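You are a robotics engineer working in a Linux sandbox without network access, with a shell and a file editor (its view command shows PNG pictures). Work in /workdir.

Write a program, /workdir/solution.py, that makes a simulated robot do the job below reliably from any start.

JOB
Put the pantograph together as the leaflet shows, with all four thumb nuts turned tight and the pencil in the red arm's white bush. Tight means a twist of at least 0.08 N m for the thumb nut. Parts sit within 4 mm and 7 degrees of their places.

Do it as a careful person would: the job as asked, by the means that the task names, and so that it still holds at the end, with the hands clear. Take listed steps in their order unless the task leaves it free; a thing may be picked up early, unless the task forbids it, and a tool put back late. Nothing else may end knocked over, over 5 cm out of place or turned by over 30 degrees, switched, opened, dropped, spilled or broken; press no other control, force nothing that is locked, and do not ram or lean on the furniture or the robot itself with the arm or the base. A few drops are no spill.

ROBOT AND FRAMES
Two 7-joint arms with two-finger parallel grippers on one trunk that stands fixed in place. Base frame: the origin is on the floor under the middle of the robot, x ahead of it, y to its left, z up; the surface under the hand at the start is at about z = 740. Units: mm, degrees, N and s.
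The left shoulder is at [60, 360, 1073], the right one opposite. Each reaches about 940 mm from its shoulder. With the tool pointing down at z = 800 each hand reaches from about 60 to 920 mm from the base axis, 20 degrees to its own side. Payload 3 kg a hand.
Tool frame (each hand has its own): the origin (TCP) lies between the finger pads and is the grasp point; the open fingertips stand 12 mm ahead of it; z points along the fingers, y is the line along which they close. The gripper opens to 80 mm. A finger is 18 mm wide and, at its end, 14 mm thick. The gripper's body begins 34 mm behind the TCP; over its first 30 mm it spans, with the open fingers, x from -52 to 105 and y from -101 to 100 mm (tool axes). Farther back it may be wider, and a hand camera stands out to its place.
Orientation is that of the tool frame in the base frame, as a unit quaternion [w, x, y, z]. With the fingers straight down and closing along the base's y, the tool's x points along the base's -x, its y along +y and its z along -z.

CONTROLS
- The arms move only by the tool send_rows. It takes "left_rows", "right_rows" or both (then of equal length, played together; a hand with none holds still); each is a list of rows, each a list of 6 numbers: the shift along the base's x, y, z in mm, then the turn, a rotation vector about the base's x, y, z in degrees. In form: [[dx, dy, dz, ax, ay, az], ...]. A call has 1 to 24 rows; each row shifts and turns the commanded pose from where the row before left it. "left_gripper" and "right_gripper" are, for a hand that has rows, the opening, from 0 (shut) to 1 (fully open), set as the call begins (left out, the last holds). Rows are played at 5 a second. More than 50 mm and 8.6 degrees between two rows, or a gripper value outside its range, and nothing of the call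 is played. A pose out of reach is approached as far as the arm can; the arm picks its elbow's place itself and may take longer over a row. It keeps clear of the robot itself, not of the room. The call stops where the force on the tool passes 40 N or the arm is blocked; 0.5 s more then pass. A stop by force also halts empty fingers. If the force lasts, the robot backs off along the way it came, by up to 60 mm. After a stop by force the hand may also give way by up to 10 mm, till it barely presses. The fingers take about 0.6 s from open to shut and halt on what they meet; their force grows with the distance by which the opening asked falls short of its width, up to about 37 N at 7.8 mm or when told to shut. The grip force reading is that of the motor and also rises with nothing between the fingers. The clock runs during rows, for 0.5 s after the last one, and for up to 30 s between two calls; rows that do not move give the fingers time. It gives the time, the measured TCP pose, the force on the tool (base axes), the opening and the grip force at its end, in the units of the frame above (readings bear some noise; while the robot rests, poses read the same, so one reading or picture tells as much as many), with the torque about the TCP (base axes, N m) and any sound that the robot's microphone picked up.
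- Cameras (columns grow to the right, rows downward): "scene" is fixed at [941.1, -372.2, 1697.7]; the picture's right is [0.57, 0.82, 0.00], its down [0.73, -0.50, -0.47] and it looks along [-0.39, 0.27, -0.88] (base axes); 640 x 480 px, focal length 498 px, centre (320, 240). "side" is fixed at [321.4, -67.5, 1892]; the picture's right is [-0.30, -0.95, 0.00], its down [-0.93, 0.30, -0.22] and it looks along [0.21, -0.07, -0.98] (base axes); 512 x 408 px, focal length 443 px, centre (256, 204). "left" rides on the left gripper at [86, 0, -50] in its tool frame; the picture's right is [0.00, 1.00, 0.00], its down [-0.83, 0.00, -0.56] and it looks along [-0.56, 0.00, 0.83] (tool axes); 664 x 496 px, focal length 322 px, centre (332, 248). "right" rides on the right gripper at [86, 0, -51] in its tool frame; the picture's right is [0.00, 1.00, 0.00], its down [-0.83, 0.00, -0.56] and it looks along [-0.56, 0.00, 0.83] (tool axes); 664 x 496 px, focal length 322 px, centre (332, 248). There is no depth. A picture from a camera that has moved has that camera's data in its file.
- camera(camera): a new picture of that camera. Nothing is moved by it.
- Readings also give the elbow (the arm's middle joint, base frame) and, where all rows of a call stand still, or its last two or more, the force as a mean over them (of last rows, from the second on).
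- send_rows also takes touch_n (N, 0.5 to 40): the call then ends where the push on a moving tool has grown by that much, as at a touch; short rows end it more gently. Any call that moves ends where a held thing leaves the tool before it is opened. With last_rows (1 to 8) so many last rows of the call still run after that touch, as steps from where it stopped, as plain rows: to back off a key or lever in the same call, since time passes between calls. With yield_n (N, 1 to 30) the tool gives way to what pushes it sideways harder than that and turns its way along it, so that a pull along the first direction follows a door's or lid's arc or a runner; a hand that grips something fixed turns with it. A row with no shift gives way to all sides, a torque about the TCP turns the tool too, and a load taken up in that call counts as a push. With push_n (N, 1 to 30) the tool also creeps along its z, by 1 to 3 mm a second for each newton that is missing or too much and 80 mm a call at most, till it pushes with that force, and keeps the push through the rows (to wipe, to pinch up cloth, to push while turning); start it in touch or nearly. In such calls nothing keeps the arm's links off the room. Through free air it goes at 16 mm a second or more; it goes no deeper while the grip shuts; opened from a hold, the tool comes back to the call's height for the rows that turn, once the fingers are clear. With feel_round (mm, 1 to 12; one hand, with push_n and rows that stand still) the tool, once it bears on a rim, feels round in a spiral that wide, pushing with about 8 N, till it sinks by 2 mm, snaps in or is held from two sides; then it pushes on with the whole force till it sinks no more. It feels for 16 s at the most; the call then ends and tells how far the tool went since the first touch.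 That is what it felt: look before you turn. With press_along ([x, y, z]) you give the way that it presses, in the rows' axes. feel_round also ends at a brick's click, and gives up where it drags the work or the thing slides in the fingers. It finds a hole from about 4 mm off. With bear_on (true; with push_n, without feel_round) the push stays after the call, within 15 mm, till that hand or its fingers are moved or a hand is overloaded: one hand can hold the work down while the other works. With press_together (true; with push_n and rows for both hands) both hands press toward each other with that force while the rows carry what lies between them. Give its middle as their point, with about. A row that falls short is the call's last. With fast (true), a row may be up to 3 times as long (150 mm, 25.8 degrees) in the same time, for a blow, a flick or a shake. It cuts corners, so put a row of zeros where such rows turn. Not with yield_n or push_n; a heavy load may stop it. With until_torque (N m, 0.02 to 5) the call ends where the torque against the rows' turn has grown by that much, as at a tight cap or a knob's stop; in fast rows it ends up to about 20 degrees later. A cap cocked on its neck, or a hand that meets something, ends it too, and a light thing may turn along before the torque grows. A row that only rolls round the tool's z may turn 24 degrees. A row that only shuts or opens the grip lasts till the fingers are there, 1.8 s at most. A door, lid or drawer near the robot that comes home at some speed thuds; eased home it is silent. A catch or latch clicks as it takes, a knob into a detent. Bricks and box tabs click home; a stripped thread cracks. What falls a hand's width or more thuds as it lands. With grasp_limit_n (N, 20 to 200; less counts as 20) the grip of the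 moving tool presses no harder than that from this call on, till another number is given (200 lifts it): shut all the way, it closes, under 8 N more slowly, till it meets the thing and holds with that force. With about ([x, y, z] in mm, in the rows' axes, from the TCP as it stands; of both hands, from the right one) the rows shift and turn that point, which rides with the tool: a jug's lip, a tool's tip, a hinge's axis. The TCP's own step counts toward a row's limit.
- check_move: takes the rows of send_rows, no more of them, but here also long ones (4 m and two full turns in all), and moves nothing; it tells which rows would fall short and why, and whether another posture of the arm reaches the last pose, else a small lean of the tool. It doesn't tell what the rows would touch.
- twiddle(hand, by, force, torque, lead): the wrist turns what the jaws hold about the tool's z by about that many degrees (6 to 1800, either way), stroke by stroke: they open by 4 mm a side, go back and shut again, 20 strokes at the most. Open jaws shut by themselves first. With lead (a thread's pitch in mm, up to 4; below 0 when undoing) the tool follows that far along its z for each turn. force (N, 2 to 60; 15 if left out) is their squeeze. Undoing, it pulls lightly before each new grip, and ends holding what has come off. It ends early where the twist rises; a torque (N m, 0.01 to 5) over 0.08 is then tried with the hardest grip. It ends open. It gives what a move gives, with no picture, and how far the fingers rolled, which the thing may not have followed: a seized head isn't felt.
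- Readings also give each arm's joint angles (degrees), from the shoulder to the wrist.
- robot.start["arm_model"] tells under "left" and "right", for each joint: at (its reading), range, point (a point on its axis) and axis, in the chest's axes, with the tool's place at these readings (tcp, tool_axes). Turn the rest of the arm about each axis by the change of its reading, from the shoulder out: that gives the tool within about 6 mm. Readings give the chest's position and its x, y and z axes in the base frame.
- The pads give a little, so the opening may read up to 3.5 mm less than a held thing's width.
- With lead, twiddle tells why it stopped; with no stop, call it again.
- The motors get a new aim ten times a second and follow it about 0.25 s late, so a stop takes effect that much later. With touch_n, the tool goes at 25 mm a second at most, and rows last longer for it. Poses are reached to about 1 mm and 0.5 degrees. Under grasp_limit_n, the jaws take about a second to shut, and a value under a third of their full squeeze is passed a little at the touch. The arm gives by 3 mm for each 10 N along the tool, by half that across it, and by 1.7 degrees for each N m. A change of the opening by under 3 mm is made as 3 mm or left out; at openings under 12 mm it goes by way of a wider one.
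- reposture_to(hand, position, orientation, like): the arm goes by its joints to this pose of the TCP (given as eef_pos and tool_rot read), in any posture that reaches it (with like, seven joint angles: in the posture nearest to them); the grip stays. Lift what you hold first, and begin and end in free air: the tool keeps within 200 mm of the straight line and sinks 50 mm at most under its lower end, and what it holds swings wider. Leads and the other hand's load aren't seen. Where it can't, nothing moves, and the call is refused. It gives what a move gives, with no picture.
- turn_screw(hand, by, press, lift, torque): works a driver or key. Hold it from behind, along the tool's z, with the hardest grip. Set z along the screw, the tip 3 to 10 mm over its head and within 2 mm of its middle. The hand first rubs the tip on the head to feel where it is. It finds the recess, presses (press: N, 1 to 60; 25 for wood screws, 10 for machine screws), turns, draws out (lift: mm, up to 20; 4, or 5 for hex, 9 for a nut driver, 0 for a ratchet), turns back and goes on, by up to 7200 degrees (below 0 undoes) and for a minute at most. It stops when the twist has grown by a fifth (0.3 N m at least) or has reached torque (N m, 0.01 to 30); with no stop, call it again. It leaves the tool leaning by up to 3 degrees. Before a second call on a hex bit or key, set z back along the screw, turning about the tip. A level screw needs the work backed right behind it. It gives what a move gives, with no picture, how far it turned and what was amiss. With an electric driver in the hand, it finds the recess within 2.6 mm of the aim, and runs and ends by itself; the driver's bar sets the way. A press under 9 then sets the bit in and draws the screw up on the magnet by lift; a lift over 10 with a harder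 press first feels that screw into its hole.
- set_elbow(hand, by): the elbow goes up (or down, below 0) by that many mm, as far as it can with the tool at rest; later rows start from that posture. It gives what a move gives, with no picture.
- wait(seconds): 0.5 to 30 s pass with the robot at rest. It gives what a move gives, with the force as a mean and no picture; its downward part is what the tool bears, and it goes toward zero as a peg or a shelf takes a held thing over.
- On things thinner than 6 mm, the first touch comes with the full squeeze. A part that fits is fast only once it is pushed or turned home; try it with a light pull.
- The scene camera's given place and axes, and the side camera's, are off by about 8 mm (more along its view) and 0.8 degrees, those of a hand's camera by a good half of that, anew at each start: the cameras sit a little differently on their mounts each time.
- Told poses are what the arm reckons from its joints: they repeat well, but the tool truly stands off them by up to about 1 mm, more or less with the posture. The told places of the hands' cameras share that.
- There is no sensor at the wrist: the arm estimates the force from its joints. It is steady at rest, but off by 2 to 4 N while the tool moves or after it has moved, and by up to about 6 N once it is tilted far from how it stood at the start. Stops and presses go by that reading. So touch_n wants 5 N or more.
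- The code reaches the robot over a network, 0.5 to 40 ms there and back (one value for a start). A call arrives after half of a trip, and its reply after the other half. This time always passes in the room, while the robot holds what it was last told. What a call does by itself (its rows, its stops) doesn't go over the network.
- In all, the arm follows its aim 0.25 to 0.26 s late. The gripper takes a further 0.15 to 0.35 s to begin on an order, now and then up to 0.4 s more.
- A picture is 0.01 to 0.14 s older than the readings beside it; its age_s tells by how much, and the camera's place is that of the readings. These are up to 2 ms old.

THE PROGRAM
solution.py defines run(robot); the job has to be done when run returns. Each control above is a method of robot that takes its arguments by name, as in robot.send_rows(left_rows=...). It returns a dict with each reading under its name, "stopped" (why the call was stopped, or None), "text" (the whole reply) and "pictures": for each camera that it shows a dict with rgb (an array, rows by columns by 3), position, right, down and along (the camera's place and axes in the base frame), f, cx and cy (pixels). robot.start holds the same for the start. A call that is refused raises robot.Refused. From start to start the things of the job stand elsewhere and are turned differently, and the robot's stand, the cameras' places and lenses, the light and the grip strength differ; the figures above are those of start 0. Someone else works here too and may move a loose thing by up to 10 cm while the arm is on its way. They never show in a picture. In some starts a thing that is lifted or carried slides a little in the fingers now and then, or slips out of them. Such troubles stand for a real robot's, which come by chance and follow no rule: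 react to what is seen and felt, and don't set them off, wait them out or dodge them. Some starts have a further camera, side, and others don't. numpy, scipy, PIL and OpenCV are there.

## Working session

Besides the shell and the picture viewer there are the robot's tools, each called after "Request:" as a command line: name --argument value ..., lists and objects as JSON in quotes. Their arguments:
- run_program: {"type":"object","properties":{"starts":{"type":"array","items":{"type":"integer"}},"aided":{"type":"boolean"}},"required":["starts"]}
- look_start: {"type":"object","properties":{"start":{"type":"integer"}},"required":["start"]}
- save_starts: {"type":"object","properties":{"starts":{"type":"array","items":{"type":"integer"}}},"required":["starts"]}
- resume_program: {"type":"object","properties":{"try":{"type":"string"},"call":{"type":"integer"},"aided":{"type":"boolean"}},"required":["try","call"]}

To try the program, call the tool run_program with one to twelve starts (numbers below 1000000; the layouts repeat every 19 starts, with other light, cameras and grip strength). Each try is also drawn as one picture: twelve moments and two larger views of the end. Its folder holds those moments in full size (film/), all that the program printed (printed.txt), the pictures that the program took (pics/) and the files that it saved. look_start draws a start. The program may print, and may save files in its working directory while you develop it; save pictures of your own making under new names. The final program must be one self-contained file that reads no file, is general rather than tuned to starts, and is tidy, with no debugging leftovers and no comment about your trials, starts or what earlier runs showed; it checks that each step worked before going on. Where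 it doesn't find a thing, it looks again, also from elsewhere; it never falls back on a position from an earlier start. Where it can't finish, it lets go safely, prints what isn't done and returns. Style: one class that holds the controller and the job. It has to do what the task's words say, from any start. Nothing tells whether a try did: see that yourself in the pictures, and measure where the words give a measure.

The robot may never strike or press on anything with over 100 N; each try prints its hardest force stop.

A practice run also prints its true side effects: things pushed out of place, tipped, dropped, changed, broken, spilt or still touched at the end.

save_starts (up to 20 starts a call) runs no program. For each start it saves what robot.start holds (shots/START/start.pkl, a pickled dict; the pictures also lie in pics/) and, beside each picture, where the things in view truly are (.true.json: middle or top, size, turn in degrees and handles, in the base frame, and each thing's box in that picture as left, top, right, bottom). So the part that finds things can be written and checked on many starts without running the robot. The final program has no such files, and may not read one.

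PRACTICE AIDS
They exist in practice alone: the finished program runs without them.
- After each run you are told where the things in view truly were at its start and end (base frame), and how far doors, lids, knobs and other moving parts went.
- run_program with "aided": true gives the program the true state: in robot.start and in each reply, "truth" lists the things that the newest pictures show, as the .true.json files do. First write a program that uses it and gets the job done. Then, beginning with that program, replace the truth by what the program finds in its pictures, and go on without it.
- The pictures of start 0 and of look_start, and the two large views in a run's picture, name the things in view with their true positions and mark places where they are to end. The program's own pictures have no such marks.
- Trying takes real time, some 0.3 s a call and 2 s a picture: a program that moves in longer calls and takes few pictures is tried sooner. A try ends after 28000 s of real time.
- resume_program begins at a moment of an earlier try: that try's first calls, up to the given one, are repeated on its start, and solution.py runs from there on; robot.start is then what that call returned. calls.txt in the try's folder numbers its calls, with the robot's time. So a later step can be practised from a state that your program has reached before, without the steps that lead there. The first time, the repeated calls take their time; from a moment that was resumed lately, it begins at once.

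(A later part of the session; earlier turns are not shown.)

```bash
cd /workdir; cat src/1_head.py src/2_vision.py
```

```text
"""Assembles the pantograph of the leaflet: studs, two layers of arms, thumb nuts, pencil.

Lengths are in mm and angles in degrees. A frame is a 4 x 4 matrix. A tool pose is the
vector [x, y, z, lean about x, lean about y, yaw]; at zero lean and yaw the fingers point
straight down and the hand camera is on the robot's side. A shape is a list of convex
parts, each a colour and its corner points.
"""
from contextlib import suppress
from itertools import product
from types import SimpleNamespace

import cv2
import numpy as np
from numpy.linalg import inv, norm
from scipy.ndimage import map_coordinates, maximum_filter
from scipy.optimize import least_squares
from scipy.spatial.transform import Rotation

# The robot.
SIDE = {"left": 1, "right": -1}
OTHER = {"left": "right", "right": "left"}
DOWN = np.diag([-1.0, 1.0, -1.0])
UP = np.array([0.0, 0.0, 1.0])
FULL_OPENING = 80.0
FINGERTIP = 12.0
CAMERA_PLACE = np.array([86.0, 0.0, -50.5])
CAMERA_AXES = Rotation.from_matrix(
    [[0.0, -0.827, -0.562], [1.0, 0.0, 0.0], [0.0, -0.562, 0.827]]).as_matrix()
WRIST_BACK, WRIST_ASIDE, LONGEST_REACH, SHORTEST_REACH = 207.0, 88.0, 708.0, 308.0
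EASY_POSTURE = [-35.0, 0.0, 0.0, 135.0, 0.0, 45.0, -35.0]
HAND_BOXES = [((-24, -102, -100), (24, 102, -34)), ((-53, -19, -81), (-28, 19, -41)),
              ((64, -22, -84), (107, 22, -46)), ((-62, -98, -160), (62, 98, -108)),
              ((-58, -58, -290), (58, 58, -160))]
FINGER_BOXES = [((-9.5, 0, -8), (9.5, 14.5, 12)), ((-10, 0, -18), (10, 21, -8)),
                ((-11, 0, -34), (11, 27, -18))]

# The table and its colour: the logarithms of red over green and of green over blue.
TABLE_HEIGHT = 740.0
TABLE_TINT = np.array([-0.32, -0.035])
WORK_AREA = ((150.0, -750.0), (1100.0, 900.0))

# The board, in its own frame: origin on top of the nearest pocket, x away from the papers.
BOARD_THICKNESS = 14.0
BOARD_OUTLINE = ((-123.0, -185.0), (167.0, 185.0))
BLANK_PAPER, PICTURE = ((-116.0, -178.0), (-15.9, -5.9)), ((-107.0, 7.4), (-32.9, 112.5))
POCKETS = {"near": (0.0, 0.0), "left": (73.48, 75.0), "far": (146.97, 0.0), "right": (73.48, -75.0)}
PIVOT, BUSH, POST = (0.0, 150.0), (0.0, -150.0), (36.7, -112.5)
POCKET_HALF, POCKET_DEPTH = 8.35, 9.0

# The loose things. Studs, nuts and the pencil stand on their origins; arms lie along x.
BLOCK_HALF, BLOCK_HEIGHT, CHAMFER, STUD_HEIGHT, PIN_RADIUS = 8.0, 21.0, 1.7, 46.0, 2.9
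NUT_RADIUS, NUT_HEIGHT, NUT_BORE, THREAD_PITCH, THREAD_LENGTH = 12.4, 14.0, 3.1, 1.0, 6.5
LINK, ARM_HALF, ARM_THICKNESS, ARM_END, ARM_BORE, BUSH_RADIUS = 105.0, 9.0, 7.0, 11.0, 3.4, 8.2
ARM_HOLES = {"short arm": (-LINK / 2, LINK / 2), "plain arm": (-LINK, 0.0, LINK), "red arm": (-LINK, 0.0, LINK)}
PENCIL_LENGTH, PENCIL_RADIUS, PENCIL_CONE, COLLAR_RADIUS, COLLAR = 60.0, 3.8, 12.0, 8.0, (25.4, 41.4)
HOLDER_HALF, HOLDER_HEIGHT = (47.0, 72.0), 12.0
REST_HEIGHT = 15.0
LEAFLET_HALF, LEAFLET_LENGTH, LEAFLET_SLOPE, LEAFLET_RISE = 210.0, 297.0, 62.0, 3.0


# ---------------------------------------------------------------------- geometry

def turn(vector):
    """Rotation matrix of a rotation vector."""
    return Rotation.from_rotvec(np.radians(vector)).as_matrix()


def turn_z(angle):
    return turn([0.0, 0.0, angle])


def heading(vector):
    return float(np.degrees(np.arctan2(vector[1], vector[0])))


def wrap(angle, period=360.0):
    return (angle + period / 2) % period - period / 2


def unit(vector):
    return np.asarray(vector, float) / np.maximum(norm(vector, axis=-1, keepdims=True), 1e-9)


def ramp(value, zero, one):
    return np.clip((value - zero) / (one - zero), 0, 1)


def frame(origin=(0.0, 0.0, 0.0), axes=np.eye(3)):
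    matrix = np.eye(4)
    matrix[:3, :3], matrix[:3, 3] = axes, origin
    return matrix


def carry(place, points):
    """Takes points from a frame's coordinates to those of its parent."""
    return np.asarray(points, float) @ place[:3, :3].T + place[:3, 3]


def nudged(place, step, axes=np.eye(3)):
    """Shifts a frame and turns it about its origin; the step is given along the axes."""
    return frame(place[:3, 3] + axes @ step[:3], turn(axes @ step[3:]) @ place[:3, :3])


def is_upright(place):
    return place[2, 2] > 0.7


def slant(place):
    """How far a frame is from having one of its axes plumb."""
    return np.degrees(np.arccos(min(1.0, np.abs(place[2, :3]).max())))


def pose_at(point, yaw=0.0, lean=(0.0, 0.0)):
    return np.array([*point, *lean, yaw], float)


def axes_of(pose):
    return turn([pose[3], pose[4], 0.0]) @ turn_z(pose[5]) @ DOWN


def frame_of(pose):
    return frame(pose[:3], axes_of(pose))


def pose_of(tool, near_yaw):
    axis = np.cross(-UP, tool[:3, 2])
    lean = unit(axis)[:2] * np.degrees(np.arctan2(norm(axis), -tool[2, 2]))
    yaw = heading(-turn([*lean, 0.0]).T @ tool[:3, 0])
    return pose_at(tool[:3, 3], near_yaw + wrap(yaw - near_yaw), lean)


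def shifted(pose, shift):
    return pose + np.r_[shift, 0.0, 0.0, 0.0]


def brick(low, high):
    return np.array(list(product(*zip(low, high))), float)


def sheet(low, high, z):
    return np.array([[low[0], low[1], z], [high[0], low[1], z], [high[0], high[1], z], [low[0], high[1], z]], float)


def square(half, z, at=(0.0, 0.0)):
    return sheet(np.subtract(at, half), np.add(at, half), z)


def disc(radius, z, at=(0.0, 0.0)):
    angles = np.radians(np.arange(0, 360, 12))
    return np.c_[at[0] + radius * np.cos(angles), at[1] + radius * np.sin(angles), np.full(len(angles), z)]


def rod(radius, low, high, at=(0.0, 0.0)):
    return np.vstack([disc(radius, low, at), disc(radius, high, at)])


def box_surface(low, high, spacing):
    ticks = [np.linspace(a, b, int(np.ceil((b - a) / spacing)) + 1) for a, b in zip(low, high)]
    points = np.stack(np.meshgrid(*ticks), -1).reshape(-1, 3)
    return points[(np.isclose(points, low) | np.isclose(points, high)).any(1)]


def solid(place, points):
    """A brick or a rod, set in a frame."""
    low, high = points.min(0), points.max(0)
    return SimpleNamespace(centre=carry(place, (low + high) / 2), axes=place[:3, :3], half=(high - low) / 2,
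                           round=len(points) > 8, corners=carry(place, points))


def solids(kind, place):
    return [solid(place, points) for points in BODIES[kind]]


def distance_to(body, points):
    local = (points - body.centre) @ body.axes
    beyond = np.abs(local) - body.half
    if body.round:
        beyond = np.c_[norm(local[:, :2], axis=1) - body.half[0], beyond[:, 2]]
    return norm(np.maximum(beyond, 0), axis=1) + np.minimum(beyond.max(1), 0)


def arm_shape(kind, colour):
    """An arm's bar and its holes or bush."""
    half = ARM_HOLES[kind][-1] + ARM_END
    bores = [(None, disc(ARM_BORE, ARM_THICKNESS, (x, 0))) for x in ARM_HOLES[kind]]
    if kind == "red arm":
        bores[-1] = ("white", disc(BUSH_RADIUS, ARM_THICKNESS, (LINK, 0)))
    return [(colour, brick((-half, -ARM_HALF, 0), (half, ARM_HALF, ARM_THICKNESS)))] + bores


HAND_POINTS = np.vstack([box_surface(low, high, 12 if high[2] > -100 else 25) for low, high in HAND_BOXES])
FINGER_POINTS = np.vstack([box_surface(low, high, 4) for low, high in FINGER_BOXES])
FINGER_OUTLINE = np.vstack([brick(*FINGER_BOXES[0]), brick((-12, 5, -45), (12, 45, -28))])
SHAPES = {
    "stud": [("black", np.vstack([square(BLOCK_HALF - CHAMFER, 0), square(BLOCK_HALF, 2.5),
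                                  square(BLOCK_HALF, BLOCK_HEIGHT)])),
             ("grey", np.vstack([rod(PIN_RADIUS, BLOCK_HEIGHT, STUD_HEIGHT - 1), disc(2.0, STUD_HEIGHT)]))],
    "nut": [("brass", disc(NUT_RADIUS, NUT_HEIGHT)), (None, disc(NUT_BORE, NUT_HEIGHT))],
    "pencil": [("wood", np.vstack([disc(1.2, 3), disc(PENCIL_RADIUS, PENCIL_CONE)])),
               ("red", rod(PENCIL_RADIUS, PENCIL_CONE, COLLAR[0])), ("brass", rod(COLLAR_RADIUS, *COLLAR)),
               ("red", rod(PENCIL_RADIUS, COLLAR[1], PENCIL_LENGTH))],
    "short arm": arm_shape("short arm", "pale"),
    "plain arm": arm_shape("plain arm", "pale"),
    "red arm": arm_shape("red arm", "red"),
    "board": [("wood", sheet(*BOARD_OUTLINE, 0)), ("white", sheet(*BLANK_PAPER, 0.5)), ("white", sheet(*PICTURE, 0.5))]
    + [(None, square(POCKET_HALF, 0, at)) for at in POCKETS.values()],
    "holder": [("wood", sheet(np.negative(HOLDER_HALF), HOLDER_HALF, HOLDER_HEIGHT))],
    "leaflet": [("white", sheet((0, -LEAFLET_HALF), (LEAFLET_LENGTH, LEAFLET_HALF), 0))],
}
BODIES = {
    "stud": [brick((-BLOCK_HALF, -BLOCK_HALF, 0), (BLOCK_HALF, BLOCK_HALF, BLOCK_HEIGHT)),
             rod(PIN_RADIUS, BLOCK_HEIGHT, STUD_HEIGHT)],
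    "nut": [rod(NUT_RADIUS, 0, NUT_HEIGHT)],
    "pencil": [rod(PENCIL_RADIUS, 0, PENCIL_LENGTH), rod(COLLAR_RADIUS, *COLLAR)],
    **{kind: [SHAPES[kind][0][1]] for kind in ARM_HOLES},
    "board": [brick((*BOARD_OUTLINE[0], -BOARD_THICKNESS), (*BOARD_OUTLINE[1], 0.5))],
    "fittings": [rod(6.5, 0, 19, POST), rod(13, 0, 12, PIVOT), rod(3, 12, 27, PIVOT),
                 brick((10, 185, -14), (34, 208, -6)), brick((10, -208, -14), (34, -185, -6))],
    "holder": [brick((*np.negative(HOLDER_HALF), 0), (*HOLDER_HALF, HOLDER_HEIGHT)), brick((-32, -40, 0), (32, 40, 32))],
    "wall": [brick((-1000, 0, -100), (2000, 500, 1000))],
    "leaflet": [brick((-2, -LEAFLET_HALF - 2, -70), (LEAFLET_LENGTH + 4, LEAFLET_HALF + 2, 1))],
}
LOAD_POINTS = {kind: np.vstack([box_surface(body.min(0), body.max(0), 8) for body in BODIES[kind]])
               for kind in ("stud", "nut", "pencil", *ARM_HOLES)}
LEAST_SCORE = {"stud": 0.5, "nut": 0.55, "pencil": 0.43, "short arm": 0.6, "plain arm": 0.6, "red arm": 0.55}
FALLEN_SCORE = {"stud": 0.42, "nut": 0.5, "pencil": 0.35, "short arm": 0.33, "plain arm": 0.33, "red arm": 0.4}
SURVEY_POSES = [[(hand, pose_at([x, SIDE[hand] * y, TABLE_HEIGHT + 345], 0, (0, lean))) for hand, x, y, lean in poses] for poses in (
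    [("right", 660, 360, 0), ("right", 510, 330, 20), ("left", 560, 60, 12), ("left", 660, 360, 0), ("left", 510, 330, 20)],
    [("left", 680, 150, 20), ("left", 420, 150, 10), ("right", 680, 150, 20), ("right", 420, 150, 10)])]
SEARCH_ANGLES = [((15, -35), (15, 35)), ((35, 0), (0, 0)), ((20, -70), (20, 70))]
RESTING_TILTS = {"stud": (0, 20, 40, 70, 90, 110), "nut": (0, 20, 40, 65, 90), "pencil": (0, 50, 70, 90, 110, 130)}
HOVER = 70.0
AROUND = range(0, 360, 15)
LEANS = (0, -15, 15, -28, 28, -42, 42)
LYING = {"stud": SimpleNamespace(length=STUD_HEIGHT, thick=BLOCK_HEIGHT / 2, thin=(36,), handle=37.0, width=2 * PIN_RADIUS),
         "pencil": SimpleNamespace(length=PENCIL_LENGTH, thick=np.mean(COLLAR), thin=(53, 14), handle=56.5,
                                   width=2 * PENCIL_RADIUS)}
STAGING = [(-66.0, -92.0), (-66.0, -45.0), (-66.0, -140.0)]


def thing_at(kind, place, score=1.0, in_depth=False):
    """A part of the pantograph; in_depth tells that its height and slant were measured, not assumed."""
    return SimpleNamespace(kind=kind, place=place, score=score, in_depth=in_depth)


def require(condition, trouble):
    if not condition:
        raise RuntimeError(trouble)


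# ---------------------------------------------------------------------- pictures

def table_tint(pictures):
    """The colour cast of a camera, from the table's colour in its pictures."""
    logs = np.log(np.vstack([cv2.blur(rgb, (5, 5))[::6, ::6].reshape(-1, 3) for rgb in pictures]) + 4.0)
    tints = -np.diff(logs, axis=1)[logs[:, 1] > np.log(40)]
    warm, yellow = np.median(tints[tints[:, 0] < np.percentile(tints[:, 0], 5) + 0.1], axis=0) - TABLE_TINT
    return np.exp([warm, 0.0, -yellow])


def feature_maps(rgb):
    """How much each pixel has of each colour, and its edge as a vector of twice its angle."""
    logs = np.log(cv2.GaussianBlur(rgb, (0, 0), 0.8) + 4)
    warm, yellow, light = logs[..., 0] - logs[..., 1], logs[..., 1] - logs[..., 2], np.exp(logs[..., 0])
    grey = ramp(warm, -0.2, -0.1) * ramp(warm, 0.45, 0.3) * ramp(yellow, 0.25, 0.15)
    wood = ramp(yellow, 0.18, 0.3) * ramp(yellow, 0.95, 0.75) * ramp(warm, 0.0, 0.08) * ramp(warm, 0.7, 0.55)
    glare = ramp(light, 190, 215) * ramp(yellow - 5 * np.abs(warm) + 0.3, 0.2, 0.4) * ramp(yellow, 0.1, 0.2)
    dx, dy = (cv2.Sobel(logs, -1, *order, scale=1 / 8) for order in ((1, 0), (0, 1)))
    strength = (dx ** 2 + dy ** 2).sum(-1) + 0.006
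    return {"table": ramp(warm, -0.1, -0.22), "grey": grey, "wood": wood,
            "black": ramp(warm, -0.06, 0.06) * ramp(warm, 0.75, 0.55) * ramp(yellow, 0.3, 0.18) * ramp(light, 150, 110),
            "white": grey * ramp(warm, 0.2, 0.12) * ramp(light, 80, 120),
            "pale": wood * ramp(warm - 0.6 * yellow, 0.1, 0.02),
            "brass": np.maximum(ramp(yellow, 0.7, 0.95) * ramp(warm, 0.8, 0.6), glare),
            "red": ramp(warm, 0.5, 0.8) * ramp(yellow, 0.6, 0.4),
            "cos": (dx ** 2 - dy ** 2).sum(-1) / strength, "sin": 2 * (dx * dy).sum(-1) / strength}


def make_view(rgb, camera, focal, centre, seen):
    """A picture with its camera's frame; seen marks the pixels that may be used."""
    rgb = rgb.astype(np.float32)
    return SimpleNamespace(rgb=rgb, camera=camera, focal=focal, centre=np.array(centre), seen=seen,
                           maps=feature_maps(rgb))


def altered(record, **changes):
    return SimpleNamespace(**{**vars(record), **changes})


def project(view, points):
    """Pixels of points; those behind the camera land far outside the picture."""
    local = (points - view.camera[:3, 3]) @ view.camera[:3, :3]
    return view.focal * local[..., :2] / np.maximum(local[..., 2:], 1.0) + view.centre


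def lift(view, pixels, point, normal=UP):
    """The points of a plane that these pixels show."""
    slopes = (pixels - view.centre) / view.focal
    rays = np.concatenate([slopes, np.ones_like(slopes[..., :1])], -1) @ view.camera[:3, :3].T
    return view.camera[:3, 3] + rays * ((point - view.camera[:3, 3]) @ normal / (rays @ normal))[..., None]


def sample(image, pixels):
    return map_coordinates(image, [pixels[..., 1], pixels[..., 0]], order=1, output=np.float32)


def hiding(view, bodies, margin=2):
    """The view without what these convex bodies cover."""
    seen = view.seen.copy()
    for corners in bodies:
        dense = np.linspace(corners[:, None], corners[None], 6).reshape(-1, 3) if len(corners) <= 8 else corners
        ahead = dense[(dense - view.camera[:3, 3]) @ view.camera[:3, 2] > 8]
        if len(ahead) > 2:
            hull = cv2.convexHull(np.round(project(view, ahead)).astype(np.int32))
            cv2.fillConvexPoly(seen, hull, 0)
            cv2.polylines(seen, [hull], True, 0, 2 * margin + 1)
    return altered(view, seen=seen)


def from_above(views, level, step):
    """The work area at one height, put together from several views as if seen from far above."""
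    (left, top), (right, bottom) = WORK_AREA
    grid = np.stack(np.broadcast_arrays(np.arange(left, right, step), np.arange(bottom, top, -step)[:, None], level), -1)
    total, count = 0.0, 0.0
    for view in views:
        pixels = project(view, grid).astype(np.float32)
        weight = cv2.remap(view.seen, pixels, None, cv2.INTER_NEAREST)[..., None].astype(np.float32)
< truncated 47 characters >.rgb, pixels, None, cv2.INTER_LINEAR, borderMode=cv2.BORDER_REPLICATE)
        count = count + weight
    camera = frame([left, bottom, level + 1e6], np.diag([1.0, -1.0, -1.0]))
    return make_view(total / np.maximum(count, 1), camera, 1e6 / step, (0, 0),
                     cv2.erode((count[..., 0] > 0).astype(np.uint8), np.ones((5, 5))))


def outline(view, shape, place, spacing=2.0):
    """Points along the rims of a shape's parts, with pixels and outward normals, less those it hides itself."""
    rims = []
    for colour, corners in shape:
        hull = None
        if np.ptp(corners[:, 2]) > 0:
            hull = project(view, carry(place, corners)).astype(np.float32)
            order = cv2.convexHull(hull, returnPoints=False)[:, 0]
            corners, hull = corners[order], hull[order]
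        loop = np.vstack([corners, corners[:1]])
        lengths = np.r_[0, np.cumsum(norm(np.diff(loop, axis=0), axis=1))]
        count = int(np.clip(lengths[-1] / spacing, 12, 300))
        stations = (np.arange(count) + 0.5) * lengths[-1] / count
        points, ahead = (np.stack([np.interp(s, lengths, c) for c in loop.T], -1) for s in (stations, stations + 0.05))
        middle = corners.mean(0)
        pixels, ahead, inner = project(view, carry(place, [points, ahead, points + 0.01 * (middle - points)]))
        normals = unit(ahead - pixels) @ [[0, 1], [-1, 0]]
        normals *= np.sign(((pixels - inner) * normals).sum(1, keepdims=True))
        rims.append(SimpleNamespace(colour=colour, points=points, pixels=pixels, normals=normals, hull=hull,
                                    depth=norm(carry(place, middle) - view.camera[:3, 3])))
    for rim, other in product(rims, rims):
        if rim.hull is not None and other.hull is not None and other.depth < rim.depth:
            sides = np.roll(other.hull, -1, axis=0) - other.hull
            offsets = rim.pixels[:, None] - other.hull
            crossing = sides[:, 0] * offsets[..., 1] - sides[:, 1] * offsets[..., 0]
            keep = (crossing.min(1) < 0) & (crossing.max(1) > 0)
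            rim.points, rim.pixels, rim.normals = rim.points[keep], rim.pixels[keep], rim.normals[keep]
    return rims


def response(view, rims, reach, gap=2.0):
    """How well the rims match colours and edges, for each shift of up to reach pixels (columns, rows)."""
    reach, size = np.broadcast_to(reach, 2), np.array(view.seen.shape[::-1])
    marks, total = {}, 0.0
    for rim in rims:
        shown = ((rim.pixels >= 0) & (rim.pixels < size)).all(1)
        pixels, normals = rim.pixels[shown], rim.normals[shown]
        if len(pixels):
            total += np.sqrt(len(pixels))
            share = np.ones(len(pixels)) / np.sqrt(len(pixels)) / (2 if rim.colour else 1)
            marks.setdefault("cos", []).append(np.c_[pixels, share * (2 * normals[:, 0] ** 2 - 1)])
            marks.setdefault("sin", []).append(np.c_[pixels, share * 2 * normals.prod(1)])
            for side in (-1, 1) if rim.colour else ():
                marks.setdefault(rim.colour, []).append(np.c_[pixels + side * gap * normals, -side * share])
    scores = np.zeros(2 * reach[::-1] + 1, np.float32)
    for name, rows in marks.items():
        spots, weights = np.round(np.vstack(rows)[:, :2]).astype(int), np.vstack(rows)[:, 2]
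        kernel = np.zeros(np.ptp(spots, axis=0)[::-1] + 1, np.float32)
        np.add.at(kernel, tuple((spots - spots.min(0)).T[::-1]), weights / total)
        low, high = spots.min(0) - reach, spots.max(0) + reach + 1
        start, end = np.maximum(low, 0), np.minimum(high, size)
        inside = np.s_[start[1]:end[1], start[0]:end[0]]
        window = np.pad(view.maps[name][inside] * view.seen[inside], np.c_[start - low, high - end][::-1])
        scores += cv2.matchTemplate(window, kernel, cv2.TM_CCORR)
    return scores


def slid(view, shape, place, shift, normal=UP):
    """The frame moved in a plane so that the shape's picture shifts by so many pixels."""
    middle = carry(place, shape[0][1].mean(0))
    return frame(lift(view, project(view, middle) + shift, middle, normal) - middle) @ place


def align(view, shape, places, reach, normal=UP):
    """The score and frame of the best match of a shape near any of these frames."""
    matches = []
    for place in places:
        scores = response(view, outline(view, shape, place), reach)
        _, score, _, spot = cv2.minMaxLoc(cv2.GaussianBlur(scores, (3, 3), 0))
        matches.append((score, slid(view, shape, place, np.subtract(spot, reach), normal)))
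    return max(matches, key=lambda match: match[0])


def spot_flat(above, shape, level, yaws, count=1):
    """The scores and frames of the best matches of a flat shape in a view from above."""
    reach = np.array(above.seen.shape[::-1]) // 2
    places = [frame(lift(above, reach, level * UP), turn_z(yaw)) for yaw in yaws]
    scores = np.array([response(above, outline(above, shape, place, 5.0), reach, 1.5) for place in places])
    best = scores.max(0)
    rows, columns = np.nonzero(best == maximum_filter(best, 9))
    top = np.argsort(-best[rows, columns])[:count]
    return [(best[row, column], slid(above, shape, places[scores[:, row, column].argmax()], (column, row) - reach))
            for row, column in zip(rows[top], columns[top])]


def edge_matches(view, shape, place, reach):
    """The rim points that have an edge within reach pixels, those edges' pixels and the normals."""
    rims = outline(view, shape, place, 1.5)
    points, pixels, normals = (np.vstack([getattr(rim, name) for rim in rims]) for name in ("points", "pixels", "normals"))
    steps = np.arange(-reach - 1.25, reach + 1.3, 0.5)
    lines = pixels[:, None] + steps[:, None] * normals[:, None]
    usable = sample(view.seen, lines).min(1) > 0.99
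    points, pixels, normals, lines = points[usable], pixels[usable], normals[usable], lines[usable]
    beside = (normals @ [[0, 1], [-1, 0]])[:, None]
    profile = np.stack([sum(sample(view.rgb[..., channel], lines + k * beside) for k in (-1, 0, 1)) / 3
                        for channel in range(3)], -1)
    slope, offsets = norm(profile[:, 3:] - profile[:, :-3], axis=-1), steps[3:] - 0.75
    peaks = (slope[:, 1:-1] >= slope[:, :-2]) & (slope[:, 1:-1] > slope[:, 2:]) & (slope[:, 1:-1] > 7)
    best = (peaks * slope[:, 1:-1] / (1 + (offsets[1:-1] / reach) ** 2)).argmax(1) + 1
    before, at, after = (slope[np.arange(len(best)), best + k] for k in (-1, 0, 1))
    offset = offsets[best] + 0.25 * (before - after) / np.minimum(before - 2 * at + after, -1e-6)
    found = peaks.any(1)
    return points[found], (pixels + offset[:, None] * normals)[found], normals[found]


def misfit(view, place, matches):
    points, pixels, normals = matches
    return ((project(view, carry(place, points)) - pixels) * normals).sum(1)


def softened(errors, scale):
    """Errors reshaped so that outliers count little in a least squares fit."""
    return np.sign(errors) * scale * np.sqrt(np.log1p((errors / scale) ** 2))


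def refine(views, shape, start, give, axes=np.eye(3), reaches=(4, 2.5, 1.5)):
    """Fits a shape's frame to the edges; give is how far it may be off in each shift and turn."""
    step, give = np.zeros(6), np.array(give, float)
    for reach in reaches:
        matches = [edge_matches(view, shape, nudged(start, step, axes), reach) for view in views]

        def errors(step):
            place = nudged(start, step, axes)
            return np.concatenate([softened(misfit(view, place, found), reach / 3)
                                   for view, found in zip(views, matches)] + [step / give])

        step = least_squares(errors, step, x_scale=give, max_nfev=8, ftol=1e-4).x
    return nudged(start, step, axes)


def calibrate(near_views, far_views, board):
    """Fits the board's frame and a hand camera's true place on its mount; also gives the error in pixels."""
    shape, give = SHAPES["board"], np.array([20, 20, 5, 0.05, 0.05, 5, 10, 10, 15, 1, 1, 1])
    guesses = [nudged(board, np.array([0, 0, z, 0, 0, 0])) for z in range(-21, 22, 3)]
    matches = []
    for view in near_views:
        place = refine([view], shape, align(view, shape, guesses, 45)[1], (3, 3, 3, 1, 1, 1), reaches=(8, 5, 3, 2))
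        matches.append(edge_matches(view, shape, place, 2))

    def posed(step):
        mount = nudged(np.eye(4), step[6:])
        return [altered(view, camera=view.told @ mount) for view in near_views + far_views], nudged(board, step[:6])

    def errors(step, scale):
        views, place = posed(step)
        return np.concatenate([softened(misfit(view, place, found), scale)
                               for view, found in zip(views, matches)] + [step / give])

    step = np.zeros(12)
    for scale, reach in ((5, 2.5), (1, 6), (3, 4), (1, 2.5), (0.6, 2.5)):
        step = least_squares(errors, step, x_scale=give, args=(scale,), max_nfev=15, ftol=1e-4).x
        views, place = posed(step)
        matches = [edge_matches(view, shape, place, reach) for view in views]
    return place, nudged(np.eye(4), step[6:]), np.median(np.abs(errors(step, 5)))


def table_top(view, margin=0):
    """The pixels within the table's outline, by so many pixels at least."""
    bare = cv2.erode((view.maps["table"] * view.seen > 0.5).astype(np.uint8), np.ones((5, 5)))
    top = np.zeros_like(bare)
    if bare.any():
        cv2.fillConvexPoly(top, cv2.convexHull(cv2.findNonZero(bare)), 1)
    return cv2.erode(top, np.ones((2 * margin + 1, 2 * margin + 1)))


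def blobs(view, colour):
    """The middles and radii, in pixels, of the patches of a colour."""
    patch = cv2.morphologyEx((view.maps[colour] * view.seen > 0.5).astype(np.uint8), cv2.MORPH_OPEN, np.ones((2, 2)))
    patch = cv2.morphologyEx(patch, cv2.MORPH_CLOSE, np.ones((3, 3)))
    cv2.drawContours(patch, cv2.findContours(patch, cv2.RETR_EXTERNAL, cv2.CHAIN_APPROX_SIMPLE)[0], -1, 1, cv2.FILLED)
    depth = cv2.GaussianBlur(cv2.distanceTransform(patch, cv2.DIST_L2, 5), (0, 0), 1.0)
    found = []
    for row, column in sorted(zip(*np.nonzero((depth > 1.5) & (depth == maximum_filter(depth, 7)))), key=lambda at: -depth[at]):
        if all(norm(spot - (column, row)) > 1.3 * radius for spot, radius in found):
            found.append((np.array([column, row], float), depth[row, column]))
    return found


def shows(view, point, margin=10):
    """Whether a point lies in the picture, by so many pixels at least."""
    pixel = project(view, point)
    return bool((pixel > margin).all() and (pixel < np.array(view.seen.shape[::-1]) - margin).all())


def match_score(view, shape, place, reach=1):
    return float(response(view, outline(view, shape, place), reach).max())


def lying(point, along):
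    """The frames of a thing that lies in any direction, with this point so far along its axis."""
    return [frame(point, turn_z(yaw) @ turn([0, -90, 0])) @ frame(-along * UP) for yaw in range(0, 360, 15)]


def middle_of(kind, place):
    return carry(place, BODIES[kind][0].mean(0))


def distinct(things):
    """Of things that would take up the same room, only the first of the highest score."""
    kept = []
    for thing in sorted(things, key=lambda thing: -thing.score):
        if not any(overlap(thing, other) for other in kept):
            kept.append(thing)
    return kept


def overlap(one, other, margin=3.0):
    return min(distance_to(body, middle_of(a.kind, a.place)[None])[0]
               for a, b in ((one, other), (other, one)) for body in solids(b.kind, b.place)) < margin


def shown_part(view, shape, place):
    """The share of a shape's outline that is in the picture and not covered."""
    return float(sample(view.seen, np.vstack([rim.pixels for rim in outline(view, shape, place)])).mean())


def arm_score(view, kind, place):
    """The match of an arm, held down by the worst match of its ends and holes."""
    half = ARM_HOLES[kind][-1] + ARM_END
    ends = [(None, sheet((x - 0.01, 1 - ARM_HALF), (x + 0.01, ARM_HALF - 1), ARM_THICKNESS)) for x in (-half, half)]
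    parts = [match_score(view, [part], place, 2) for part in SHAPES[kind] + ends if shown_part(view, [part], place) > 0.9]
    return min(match_score(view, SHAPES[kind], place), min(parts, default=1) + 0.2)


def score_of(view, kind, place):
    """How well a thing matches a view; a stud matches no better than its block."""
    if kind in ARM_HOLES:
        return arm_score(view, kind, place)
    return min(match_score(view, shape, place) for shape in [SHAPES[kind]] + [SHAPES[kind][:1]] * (kind == "stud"))


def small_guesses(kind, views, table):
    """For each patch of its colour that two views agree on, the frames that a small thing may have there."""
    colour, along = ("black", BLOCK_HEIGHT / 2) if kind == "stud" else ("brass", NUT_HEIGHT / 2)
    to_middle = frame(-(np.mean(COLLAR) if kind == "pencil" else along) * UP)
    attitudes = [turn_z(yaw) @ turn([0, -tilt, 0]) for tilt, yaw in product(RESTING_TILTS[kind], range(0, 360, 20))]
    others = np.array([pixel for pixel, _ in blobs(views[1], colour)] + [(-1e3, -1e3)])
    for pixel, radius in blobs(views[0], colour):
        ray = np.array([lift(views[0], pixel, (table + height) * UP) for height in range(4, 64)])
        gaps = norm(project(views[1], ray)[:, None] - others, axis=2).min(1)
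        point = ray[gaps.argmin()]
        if gaps.min() < radius and 3 < radius * norm(point - views[0].camera[:3, 3]) / views[0].focal < 20:
            yield [frame(point, attitude) @ to_middle for attitude in attitudes]


def arm_guesses(kind, view, table):
    """For each bar in a view that may be an arm, its frames with the ends at any heights."""
    level, half = table + 22, ARM_HOLES[kind][-1]
    above = from_above([view], level + ARM_THICKNESS, 3.0)
    for _, flat in spot_flat(above, SHAPES[kind], level, range(0, 360 if kind == "red arm" else 180, 3), 8):
        pixels, frames = project(view, carry(flat, [(-half, 0, 0), (half, 0, 0)])), []
        for heights in product(range(0, 61, 10), repeat=2):
            first, last = (lift(view, pixel, (table + height) * UP) for pixel, height in zip(pixels, heights))
            pitch = np.degrees(np.arcsin(unit(last - first)[2]))
            if abs(pitch) < 30:
                frames.append(frame((first + last) / 2, turn_z(heading(last - first)) @ turn([0, -pitch, 0])))
        yield frames


def fit_in_depth(kind, views, guesses):
    """The thing near any of these frames that suits two views best, free in height and slant."""
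    shape, reach = SHAPES[kind], 16 if kind in ARM_HOLES else 5
    matches = [align(views[0], shape, [guess], reach) for guess in guesses]
    matches.sort(key=lambda match: -match[0] - match_score(views[1], shape, match[1], 6))
    places = [refine(views, shape, place, (4, 4, 4, 8, 8, 8), reaches=(6, 4, 2.5, 1.5)) for _, place in matches[:3]]
    return max((thing_at(kind, place, np.mean([score_of(view, kind, place) for view in views]), True)
                for place in places), key=lambda thing: thing.score)
```

```bash
cd /workdir; cat src/3_motion.py; cat dev_tail.py inj.py dev.py
```

```text
class PantographJob:
    """The controller of both arms and the job that they do."""

    def __init__(self, robot):
        self.robot = robot
        self.reading = robot.start
        self.troubles = (RuntimeError, robot.Refused)
        chest = np.array(robot.start["chest position"], float)
        self.shoulder = {hand: chest + robot.start["arm_model"][hand]["point"][0] for hand in SIDE}
        self.bias = {hand: [np.zeros(3)] for hand in SIDE}
        self.mount = {hand: np.eye(4) for hand in SIDE}
        self.tint = {hand: np.ones(3) for hand in SIDE}
        self.held = {hand: None for hand in SIDE}
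        self.table = TABLE_HEIGHT
        self.board = self.leaflet = self.holder = self.wall = None
        self.loose, self.fitted, self.goals = [], [], []
        self.missed = None
        self.plan, self.failed, self.looks, self.patience = None, [], 1, 0

    # ------------------------------------------------------------------ moving

    def pose(self, hand):
        w, x, y, z = self.reading[hand + "_tool_rot"]
        point = self.reading[hand + "_eef_pos"] + np.mean(self.bias[hand][-12:], axis=0)
        near_yaw = heading(point - self.shoulder[hand]) + SIDE[hand] * self.reading[hand + "_joint angles"][6]
        return pose_of(frame(point, Rotation.from_quat([x, y, z, w]).as_matrix()), near_yaw)

    def pose_for(self, hand, tool):
        """The pose of a tool frame, with the yaw that lies in the wrist's range."""
        return pose_of(tool, heading(tool[:3, 3] - self.shoulder[hand]) - 45 * SIDE[hand])

    def opening(self, hand):
        return self.reading[hand + "_opening"]

    def send(self, hand, rows, opening=None, **options):
        """Plays rows; returns why they were stopped, or None."""
        if opening is not None:
            options[hand + "_gripper"] = float(np.clip(opening / FULL_OPENING, 0, 1))
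        rows = np.round(rows, 3).tolist()
        for first in range(0, len(rows), 24):
            self.reading = self.robot.send_rows(**{hand + "_rows": rows[first:first + 24]}, **options)
            if self.reading["stopped"]:
                break
        self.check_hold(hand)
        return self.reading["stopped"]

    def check_hold(self, hand):
        """Notices when the fingers have lost what they held."""
        held = self.held[hand]
        if held and self.opening(hand) < max(2.0, held.width / 2):
            self.held[hand], self.missed = None, self.pose(hand)[:3]
            raise RuntimeError(f"the {held.kind} slipped out of the fingers")

    def set_fingers(self, hand, opening):
        """Opens or shuts the fingers; a jolt may halt them, so they get up to three orders."""
        any(not self.send(hand, [np.zeros(6)], opening) for _ in range(3))

    def move(self, hand, *goals, step=36.0, **options):
        """Moves through poses in straight lines; returns why it was stopped, or None."""
        rows, last = [], self.pose(hand)
        for goal in goals:
            change = goal - last
            count = int(np.ceil(max(norm(change[:3]) / step, norm(change[3:]) / 7.5, 1e-6)))
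            path = np.linspace(last, goal, count + 1)
            rows += [np.r_[b[:3] - a[:3], Rotation.from_matrix(axes_of(b) @ axes_of(a).T).as_rotvec(degrees=True)]
                     for a, b in zip(path, path[1:])]
            last = goal
        return self.send(hand, rows + [np.zeros(6)], **options)

    def miss(self, hand, goal):
        """How far the tool is off a pose; a degree counts as two millimetres."""
        change = goal - self.pose(hand)
        return max(norm(change[:3]), 2 * norm(change[3:]))

    def settle(self, hand, goal, within=0.6):
        """Corrects the last bit that the joints' friction leaves."""
        for _ in range(4):
            if self.miss(hand, goal) < within or self.move(hand, goal, step=10):
                break
        return self.miss(hand, goal) < 3

    def strain(self, hand, pose):
        """Grows from 0 in an easy posture to 1 at the limits of reach and wrist turn."""
        along = axes_of(pose)[:, 2]
        outward = pose[:3] - WRIST_BACK * along - self.shoulder[hand]
        reach = norm(outward - WRIST_ASIDE * unit(outward - along * (outward @ along)))
        cramp = 1 - (norm(outward) - SHORTEST_REACH) / 60
        wrist_turn = abs(SIDE[hand] * (pose[5] - heading(outward)) + 45) + 20 * max(cramp, 0)
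        return max(0.0, 1 - (LONGEST_REACH - reach) / 90, cramp, 1 - (148 - wrist_turn) / 50)

    def clearance(self, hand, pose, opening, obstacles, load=None):
        """Least distance of the fingers, a load and (with a margin) the hand from the obstacles."""
        axes = axes_of(pose)
        finger = FINGER_POINTS + [0, opening / 2, 0]
        near = np.vstack([finger, finger * [1, -1, 1]] + ([] if load is None else [load])) @ axes.T + pose[:3]
        wrist = pose[:3] - WRIST_BACK * axes[:, 2]
        forearm = wrist + np.outer(np.arange(60, 361, 50), unit(self.shoulder[hand] - wrist))
        body = np.vstack([HAND_POINTS @ axes.T + pose[:3], forearm - 60 * UP,
                          forearm + 60 * np.cross(unit(forearm[1] - forearm[0]), UP),
                          forearm - 60 * np.cross(unit(forearm[1] - forearm[0]), UP)])
        least = min(60.0, body[:, 2].min() - self.table - 4, near[:, 2].min() - self.table)
        for points, margin in ((near, 0.0), (body, 4.0)):
            low, high = points.min(0), points.max(0)
            for box in obstacles:
                extent = np.abs(box.axes) @ box.half
                if np.maximum(low - box.centre - extent, box.centre - extent - high).max() < least + margin:
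                    least = min(least, distance_to(box, points).min() - margin)
        return least

    def route(self, hand, goal):
        """Poses that lead to the goal over the things on the table and clear of the leaflet and the other hand."""
        start, held = self.pose(hand), self.held[hand]
        obstacles = self.obstacles() + self.hand_solids(OTHER[hand])
        load = carry(held.grip, LOAD_POINTS[held.kind]) if held else None

        def room(pose):
            return self.clearance(hand, pose, self.opening(hand), obstacles, load) if self.strain(hand, pose) < 1.3 else -9.0

        wanted = min(12.0, room(start) - 1, room(goal) - 1)
        top = max(start[2], goal[2])
        best, best_room = None, min(1.0, wanted)
        for back, height in product((0, 70, 150, 260), (top, top + 45, self.table + 330)):
            way = self.detour(start, goal, back, height)
            least = np.inf
            for a, b in zip([start] + way, way):
                count = int(max(norm((b - a)[:3]) / 20, norm((b - a)[3:]) / 10)) + 2
                least = min([least] + [room(pose) for pose in np.linspace(a, b, count)[1:]])
                if least < min(wanted, best_room):
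                    break
            if least >= wanted:
                return way
            if least > best_room:
                best, best_room = way, least
        require(best is not None, f"the {hand} hand found no clear way")
        return best

    @staticmethod
    def detour(start, goal, back, height):
        """Corners of a way that rises to a height and draws back toward the robot."""
        sides = []
        for end in (start, goal):
            corners = []
            if height > end[2] + 5:
                end = shifted(end, [0, 0, height - end[2]])
                corners.append(end)
            if back and end[0] > 390:
                corners.append(shifted(end, [-min(back, end[0] - 380), 0, 0]))
            sides.append(corners)
        return sides[0] + sides[1][::-1] + [goal]

    def hand_solids(self, hand):
        tool = frame_of(self.pose(hand))
        return [solid(tool, brick(*box)) for box in HAND_BOXES + [((-10, -60, -34), (10, 60, FINGERTIP))]]

    def elbow_swing(self, hand):
        return abs(self.reading[hand + "_joint angles"][2])

    def travel(self, hand, goal, opening=None):
        """Takes an empty hand to a pose in free air, once the other hand has made room."""
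        if self.leaflet is not None:
            self.park(OTHER[hand])
            if self.elbow_swing(hand) > 70:
                self.park(hand)
        self.go(hand, goal, opening)

    def go(self, hand, goal, opening=None):
        require(not self.move(hand, *self.route(hand, goal), opening=opening), f"the {hand} hand was stopped on its way")
        if 35 < self.elbow_swing(hand) < 90 and self.strain(hand, goal) < 0.7:
            self.reading = self.robot.set_elbow(hand=hand, by=200)
        require(self.settle(hand, goal, within=2.0), f"the {hand} hand did not get to its goal")

    def park(self, hand):
        """Takes a hand aside, and there untwists its arm if the shoulder has turned over."""
        parked = pose_at([470, SIDE[hand] * 500, self.table + 230])
        if self.miss(hand, parked) > 10:
            self.go(hand, parked)
        if self.elbow_swing(hand) > 50:
            with suppress(self.robot.Refused):
                self.reading = self.robot.reposture_to(hand=hand, position=self.reading[hand + "_eef_pos"],
                                                       orientation=self.reading[hand + "_tool_rot"], like=EASY_POSTURE)

    def rise(self, hand, height):
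        self.move(hand, shifted(self.pose(hand), height * UP), step=15)

    def lower(self, hand, goal, step):
        """Goes down gently until it touches something; gives the height left to the goal."""
        self.move(hand, goal, step=step, touch_n=6)
        return self.pose(hand)[2] - goal[2]


# ---- development wrapper
import pickle, time, traceback
np.set_printoptions(precision=1, suppress=True, linewidth=250)
LOG = []
def f6(m): return np.r_[m[:3, 3], Rotation.from_matrix(m[:3, :3]).as_rotvec(degrees=True)]
def wrapm(name, before=None, after=None):
    orig = getattr(PantographJob, name)
    def f(self, *a, **k):
        t = before(self, *a, **k) if before else None
        r = orig(self, *a, **k)
        if after: after(self, r, t, *a, **k)
        return r
    setattr(PantographJob, name, f)
TXT = open('log.txt', 'w'); real_print = print
def print(*a, **k):
    real_print('[%d]' % CALLS[0], *a, file=TXT, flush=True)
    if not str(a[0]).startswith(('Done', ' ')): real_print('[%d]' % CALLS[0], *a)
def say(self, *a): print('  %.0fs' % self.reading['time_s'], *a)
def state(self): return {k: v for k, v in vars(self).items() if k not in ('robot', 'reading', 'troubles')}
def keep(self, r, t, hand):
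    LOG.append(dict(call=CALLS[0], shot=SimpleNamespace(**{**vars(r), 'picture': {k: (cv2.imencode('.png', v)[1] if k == 'rgb' else v) for k, v in r.picture.items()}}),
                    state=pickle.dumps(state(self)), truth=TRUTH[0], why=[f.name for f in traceback.extract_stack()[-9:] if f.name != 'f'],
                    read={k: v for k, v in self.reading.items() if k not in ('pictures', 'text', 'truth')}))
wrapm('shoot', after=keep)
wrapm('survey', after=lambda s, r, t: say(s, 'board', f6(s.board), 'loose', sorted(t.kind for t in s.loose)))
wrapm('descend', before=lambda s, p, o: say(s, 'grasp', p.thing.kind, p.hand, p.pose, p.use, 'w', getattr(p, 'width', None) or p.shift, p.opening, 'cost %.1f score %.2f' % (p.cost, getattr(p.thing, 'score', 0)), 'J3 %.0f' % s.reading[p.hand + '_joint angles'][2]))
wrapm('close_on', after=lambda s, r, t, hand, *a: say(s, 'closed', s.opening(hand), s.reading[hand + '_grip_force']))
wrapm('set_down', before=lambda s, hand: say(s, 'set down', hand))
wrapm('look_for', after=lambda s, r, t, k, spot, a: say(s, 'LOOK', k, spot, a, r))
wrapm('fallen', after=lambda s, r, t, k, v: [say(s, 'FALLEN', k, f6(x.place), 'slant %.0f score %.2f' % (slant(x.place), x.score)) for x in r])
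def mg(s, r, t, hand, view):
    h = s.held[hand]; say(s, 'grip change', f6(h.grip @ inv(t)), 'score %.2f' % match_score(view, SHAPES[h.kind], view.tool @ h.grip), 'open', s.opening(hand))
wrapm('measure_grip', before=lambda s, hand, v: s.held[hand].grip.copy(), after=mg)
wrapm('sight_board', after=lambda s, r, t, *a: say(s, 'board off', f6(inv(s.board) @ r)))
wrapm('lower', after=lambda s, r, t, hand, goal, step: say(s, 'lowered, left %.1f' % r, (s.pose(hand) - goal)[[0, 1, 3, 4, 5]], 'F', s.reading[hand + '_ft_force'], (s.reading['stopped'] or '')[-0:][:24]))
def snd(s, r, t, hand, rows, opening=None, **k):
    if 'feel_round' in k: say(s, 'FEEL', r)
    elif r and 'touch_n' not in k: say(s, 'STOP', r)
wrapm('send', after=snd)
def iip(s, r, t, hand, kind, seat):
    v = s.develop(LAST[0]); e = s.sight_board.__wrapped__(s, hand, v) @ inv(s.board) @ seat if False else seat
    p = refine([v], SHAPES[kind], e, (0.4, 0.4, 3, 1, 1, 0.5), reaches=(6, 3, 2)); say(s, 'in place', r, f6(inv(e) @ p), '%.2f' % match_score(v, SHAPES[kind], p))
LAST = [None]; wrapm('shoot', after=lambda s, r, t, h: LAST.__setitem__(0, r)); wrapm('is_in_place', after=iip)
CALLS = [0]; TRUTH = [None]
class Counted:
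    def __init__(s, r): s.r = r
    def __getattr__(s, n):
        a = getattr(s.r, n)
        if n in ('start', 'Refused'): return a
        def f(**k):
            CALLS[0] += 1; r = a(**k)
            if n == 'twiddle': TW.append((round(r['fingers rolled']), r['strokes'], (r['stopped'] or '')[:60]))
            if n == 'camera': TRUTH[0] = r.get('truth')
            if n == 'reposture_to': print('REPOSTURE', r[k['hand'] + '_joint angles'], r['stopped'])
            if n == 'set_elbow': print('   set_elbow', r[k['hand'] + '_joint angles'])
            for key in r:
                if 'sound' in key or 'heard' in key: print('   SOUND', CALLS[0], r[key])
            return r
        return f
TW = []
def tw(s, r, t, *a): say(s, 'twiddles', len(TW), sum(x[0] for x in TW), TW[:2], TW[-3:], s.pose(a[0])); TW.clear()
wrapm('tighten', after=tw)
if FAST:
    PantographJob.tighten = lambda s, hand: s.release(hand)
    iip0 = PantographJob.is_in_place
    PantographJob.is_in_place = lambda s, hand, kind, seat: iip0(s, hand, kind, frame(THREAD_LENGTH * UP * (kind == 'nut')) @ seat)
def run(robot):
    job = PantographJob(Counted(robot)); t = time.time()
    try: job.run()
    except Exception: print(traceback.format_exc()[-900:])
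    pickle.dump(LOG, open('log.pkl', 'wb')); print('pictures', len(LOG), 'calls', CALLS[0], 'real %.0f' % (time.time() - t))

RNG = np.random.default_rng()
P = {'stud': 0.15, 'short arm': 0.5, 'plain arm': 0.6, 'red arm': 0.6, 'nut': 0.4, 'pencil': 0.45}
DONE = set(); go0 = PantographJob.go
def go(s, hand, goal, opening=None):
    h = s.held[hand]; key = (len(s.fitted), hand)
    if h and key not in DONE and s.miss(hand, goal) > 60:
        DONE.add(key)
        if RNG.random() < P[h.kind]:
            way = [s.pose(hand)] + s.route(hand, goal); L = np.r_[0, np.cumsum([norm((b - a)[:3]) for a, b in zip(way, way[1:])])]
            u = RNG.uniform(0.15, 1) * L[-1]; k = np.searchsorted(L, u)
            s.move(hand, *way[1:k], way[k - 1] + (way[k] - way[k - 1]) * (u - L[k - 1]) / (L[k] - L[k - 1]))
            print('DROP', h.kind, s.pose(hand)[:3]); s.set_fingers(hand, h.width + 12); s.set_fingers(hand, 0)
    go0(s, hand, goal, opening)
PantographJob.go = go
import sys,time
from data import *
from PIL import Image
for f in ('1_head','2_vision'): exec(open('/workdir/src/%s.py'%f).read())
def told(pic): return frame(pic['position'],Rotation.from_matrix(np.transpose([pic['right'],pic['down'],pic['along']])).as_matrix())
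def view_of(l,tint=np.ones(3),mount=np.zeros(6)):
    pic=l['pic']; cam=told(pic); tool=cam@inv(frame(CAMERA_PLACE,CAMERA_AXES))
    v=make_view(pic['rgb']/tint,cam@nudged(np.eye(4),mount),pic['f'],(pic['cx']-.5,pic['cy']-.5),np.ones(pic['rgb'].shape[:2],np.uint8))
    f=FINGER_OUTLINE+[0,l['read'][l['hand']+'_opening']/2,0]
    v=hiding(v,[carry(tool,f),carry(tool,f*[1,-1,1])],3); v.tool=tool; v.told=cam; v.hand=l['hand']; return v
COL=dict(table=(0,110,110),brass=(255,220,0),red=(255,0,0),wood=(130,70,30),pale=(60,120,40),white=(200,200,200),black=(30,30,200),grey=(55,55,55))
def paint(v): return np.clip(sum(v.maps[k][...,None]*np.array(c) for k,c in COL.items())*(.4+.6*v.seen[...,None]),0,255).astype(np.uint8)
def draw(v,items,k=2,im=None):
    if im is None: im=cv2.resize(np.clip(v.rgb*(.5+.5*v.seen[...,None])*1.25,0,255).astype(np.uint8),None,fx=k,fy=k,interpolation=cv2.INTER_CUBIC)
    for it in items:
        for r in outline(v,SHAPES[it[0]] if isinstance(it[0],str) else it[0],it[1]):
            for p in r.pixels:
                if abs(p).max()<3000: cv2.circle(im,tuple(np.round(((p+.5)*k-.5)*16).astype(int).tolist()),8,it[2] if len(it)>2 else (0,255,0),-1,cv2.LINE_AA,4)
    return im
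def crop(v,im,P,r,k=2):
    c=((project(v,np.array(P,float))+.5)*k).astype(int); im=np.pad(im,((600,600),(600,600),(0,0))); c=np.clip(c,-200,1500)+600
    return im[c[1]-r:c[1]+r,c[0]-r:c[0]+r]
def tints(D): return {h:table_tint([l['pic']['rgb'] for l in D['log'] if l['hand']==h and l['tag']=='survey']) for h in SIDE}
exec(''.join(open('/workdir/src/%s.py'%f).read() for f in ('3_motion','4_world','5_job')))
def job_of(s,D):
    C=pickle.load(open('cal.pkl','rb')); t,M,BB=C[s]
    j=PantographJob(SimpleNamespace(Refused=KeyError,start=pickle.load(open('shots/0/start.pkl','rb'))))
    j.tint=t; j.mount={h:nudged(np.eye(4),M[h]) for h in SIDE}; j.board=BB['right']; j.table=j.board[2,3]-14
    for l in D['log']:
        c=told(l['pic']); l['shot']=SimpleNamespace(hand=l['hand'],picture=l['pic'],told=c,tool=c@inv(frame(CAMERA_PLACE,CAMERA_AXES)),opening=l['read'][l['hand']+'_opening'])
    return j
NAME={'joint stud':'stud','thumb nut':'nut','weighted pencil':'pencil','short arm':'short arm','long plain arm':'plain arm','long red arm':'red arm'}
def log_of(run):
    Lg=pickle.load(open(glob.glob('runs/%s*/log.pkl'%run)[0],'rb'))
    return Lg
ST=pickle.load(open('shots/0/start.pkl','rb'))
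def at(l):
    j=PantographJob(SimpleNamespace(Refused=KeyError,start=ST)); vars(j).update(pickle.loads(l['state'])); j.reading=l['read']
    for t in j.loose+j.fitted: vars(t).setdefault('in_depth',False)
    s=SimpleNamespace(**vars(l['shot'])); s.picture=dict(s.picture,rgb=cv2.imdecode(s.picture['rgb'],1))
    return j,s,j.develop(s)
def sheet_of(ims,n,name='view/m.png'):
    ims=list(ims); ims+=[ims[0]*0]*(-len(ims)%n); Image.fromarray(np.vstack([np.hstack(ims[i:i+n]) for i in range(0,len(ims),n)])).save(name)
def f6(m): return np.r_[m[:3, 3], Rotation.from_matrix(m[:3, :3]).as_rotvec(degrees=True)]
```

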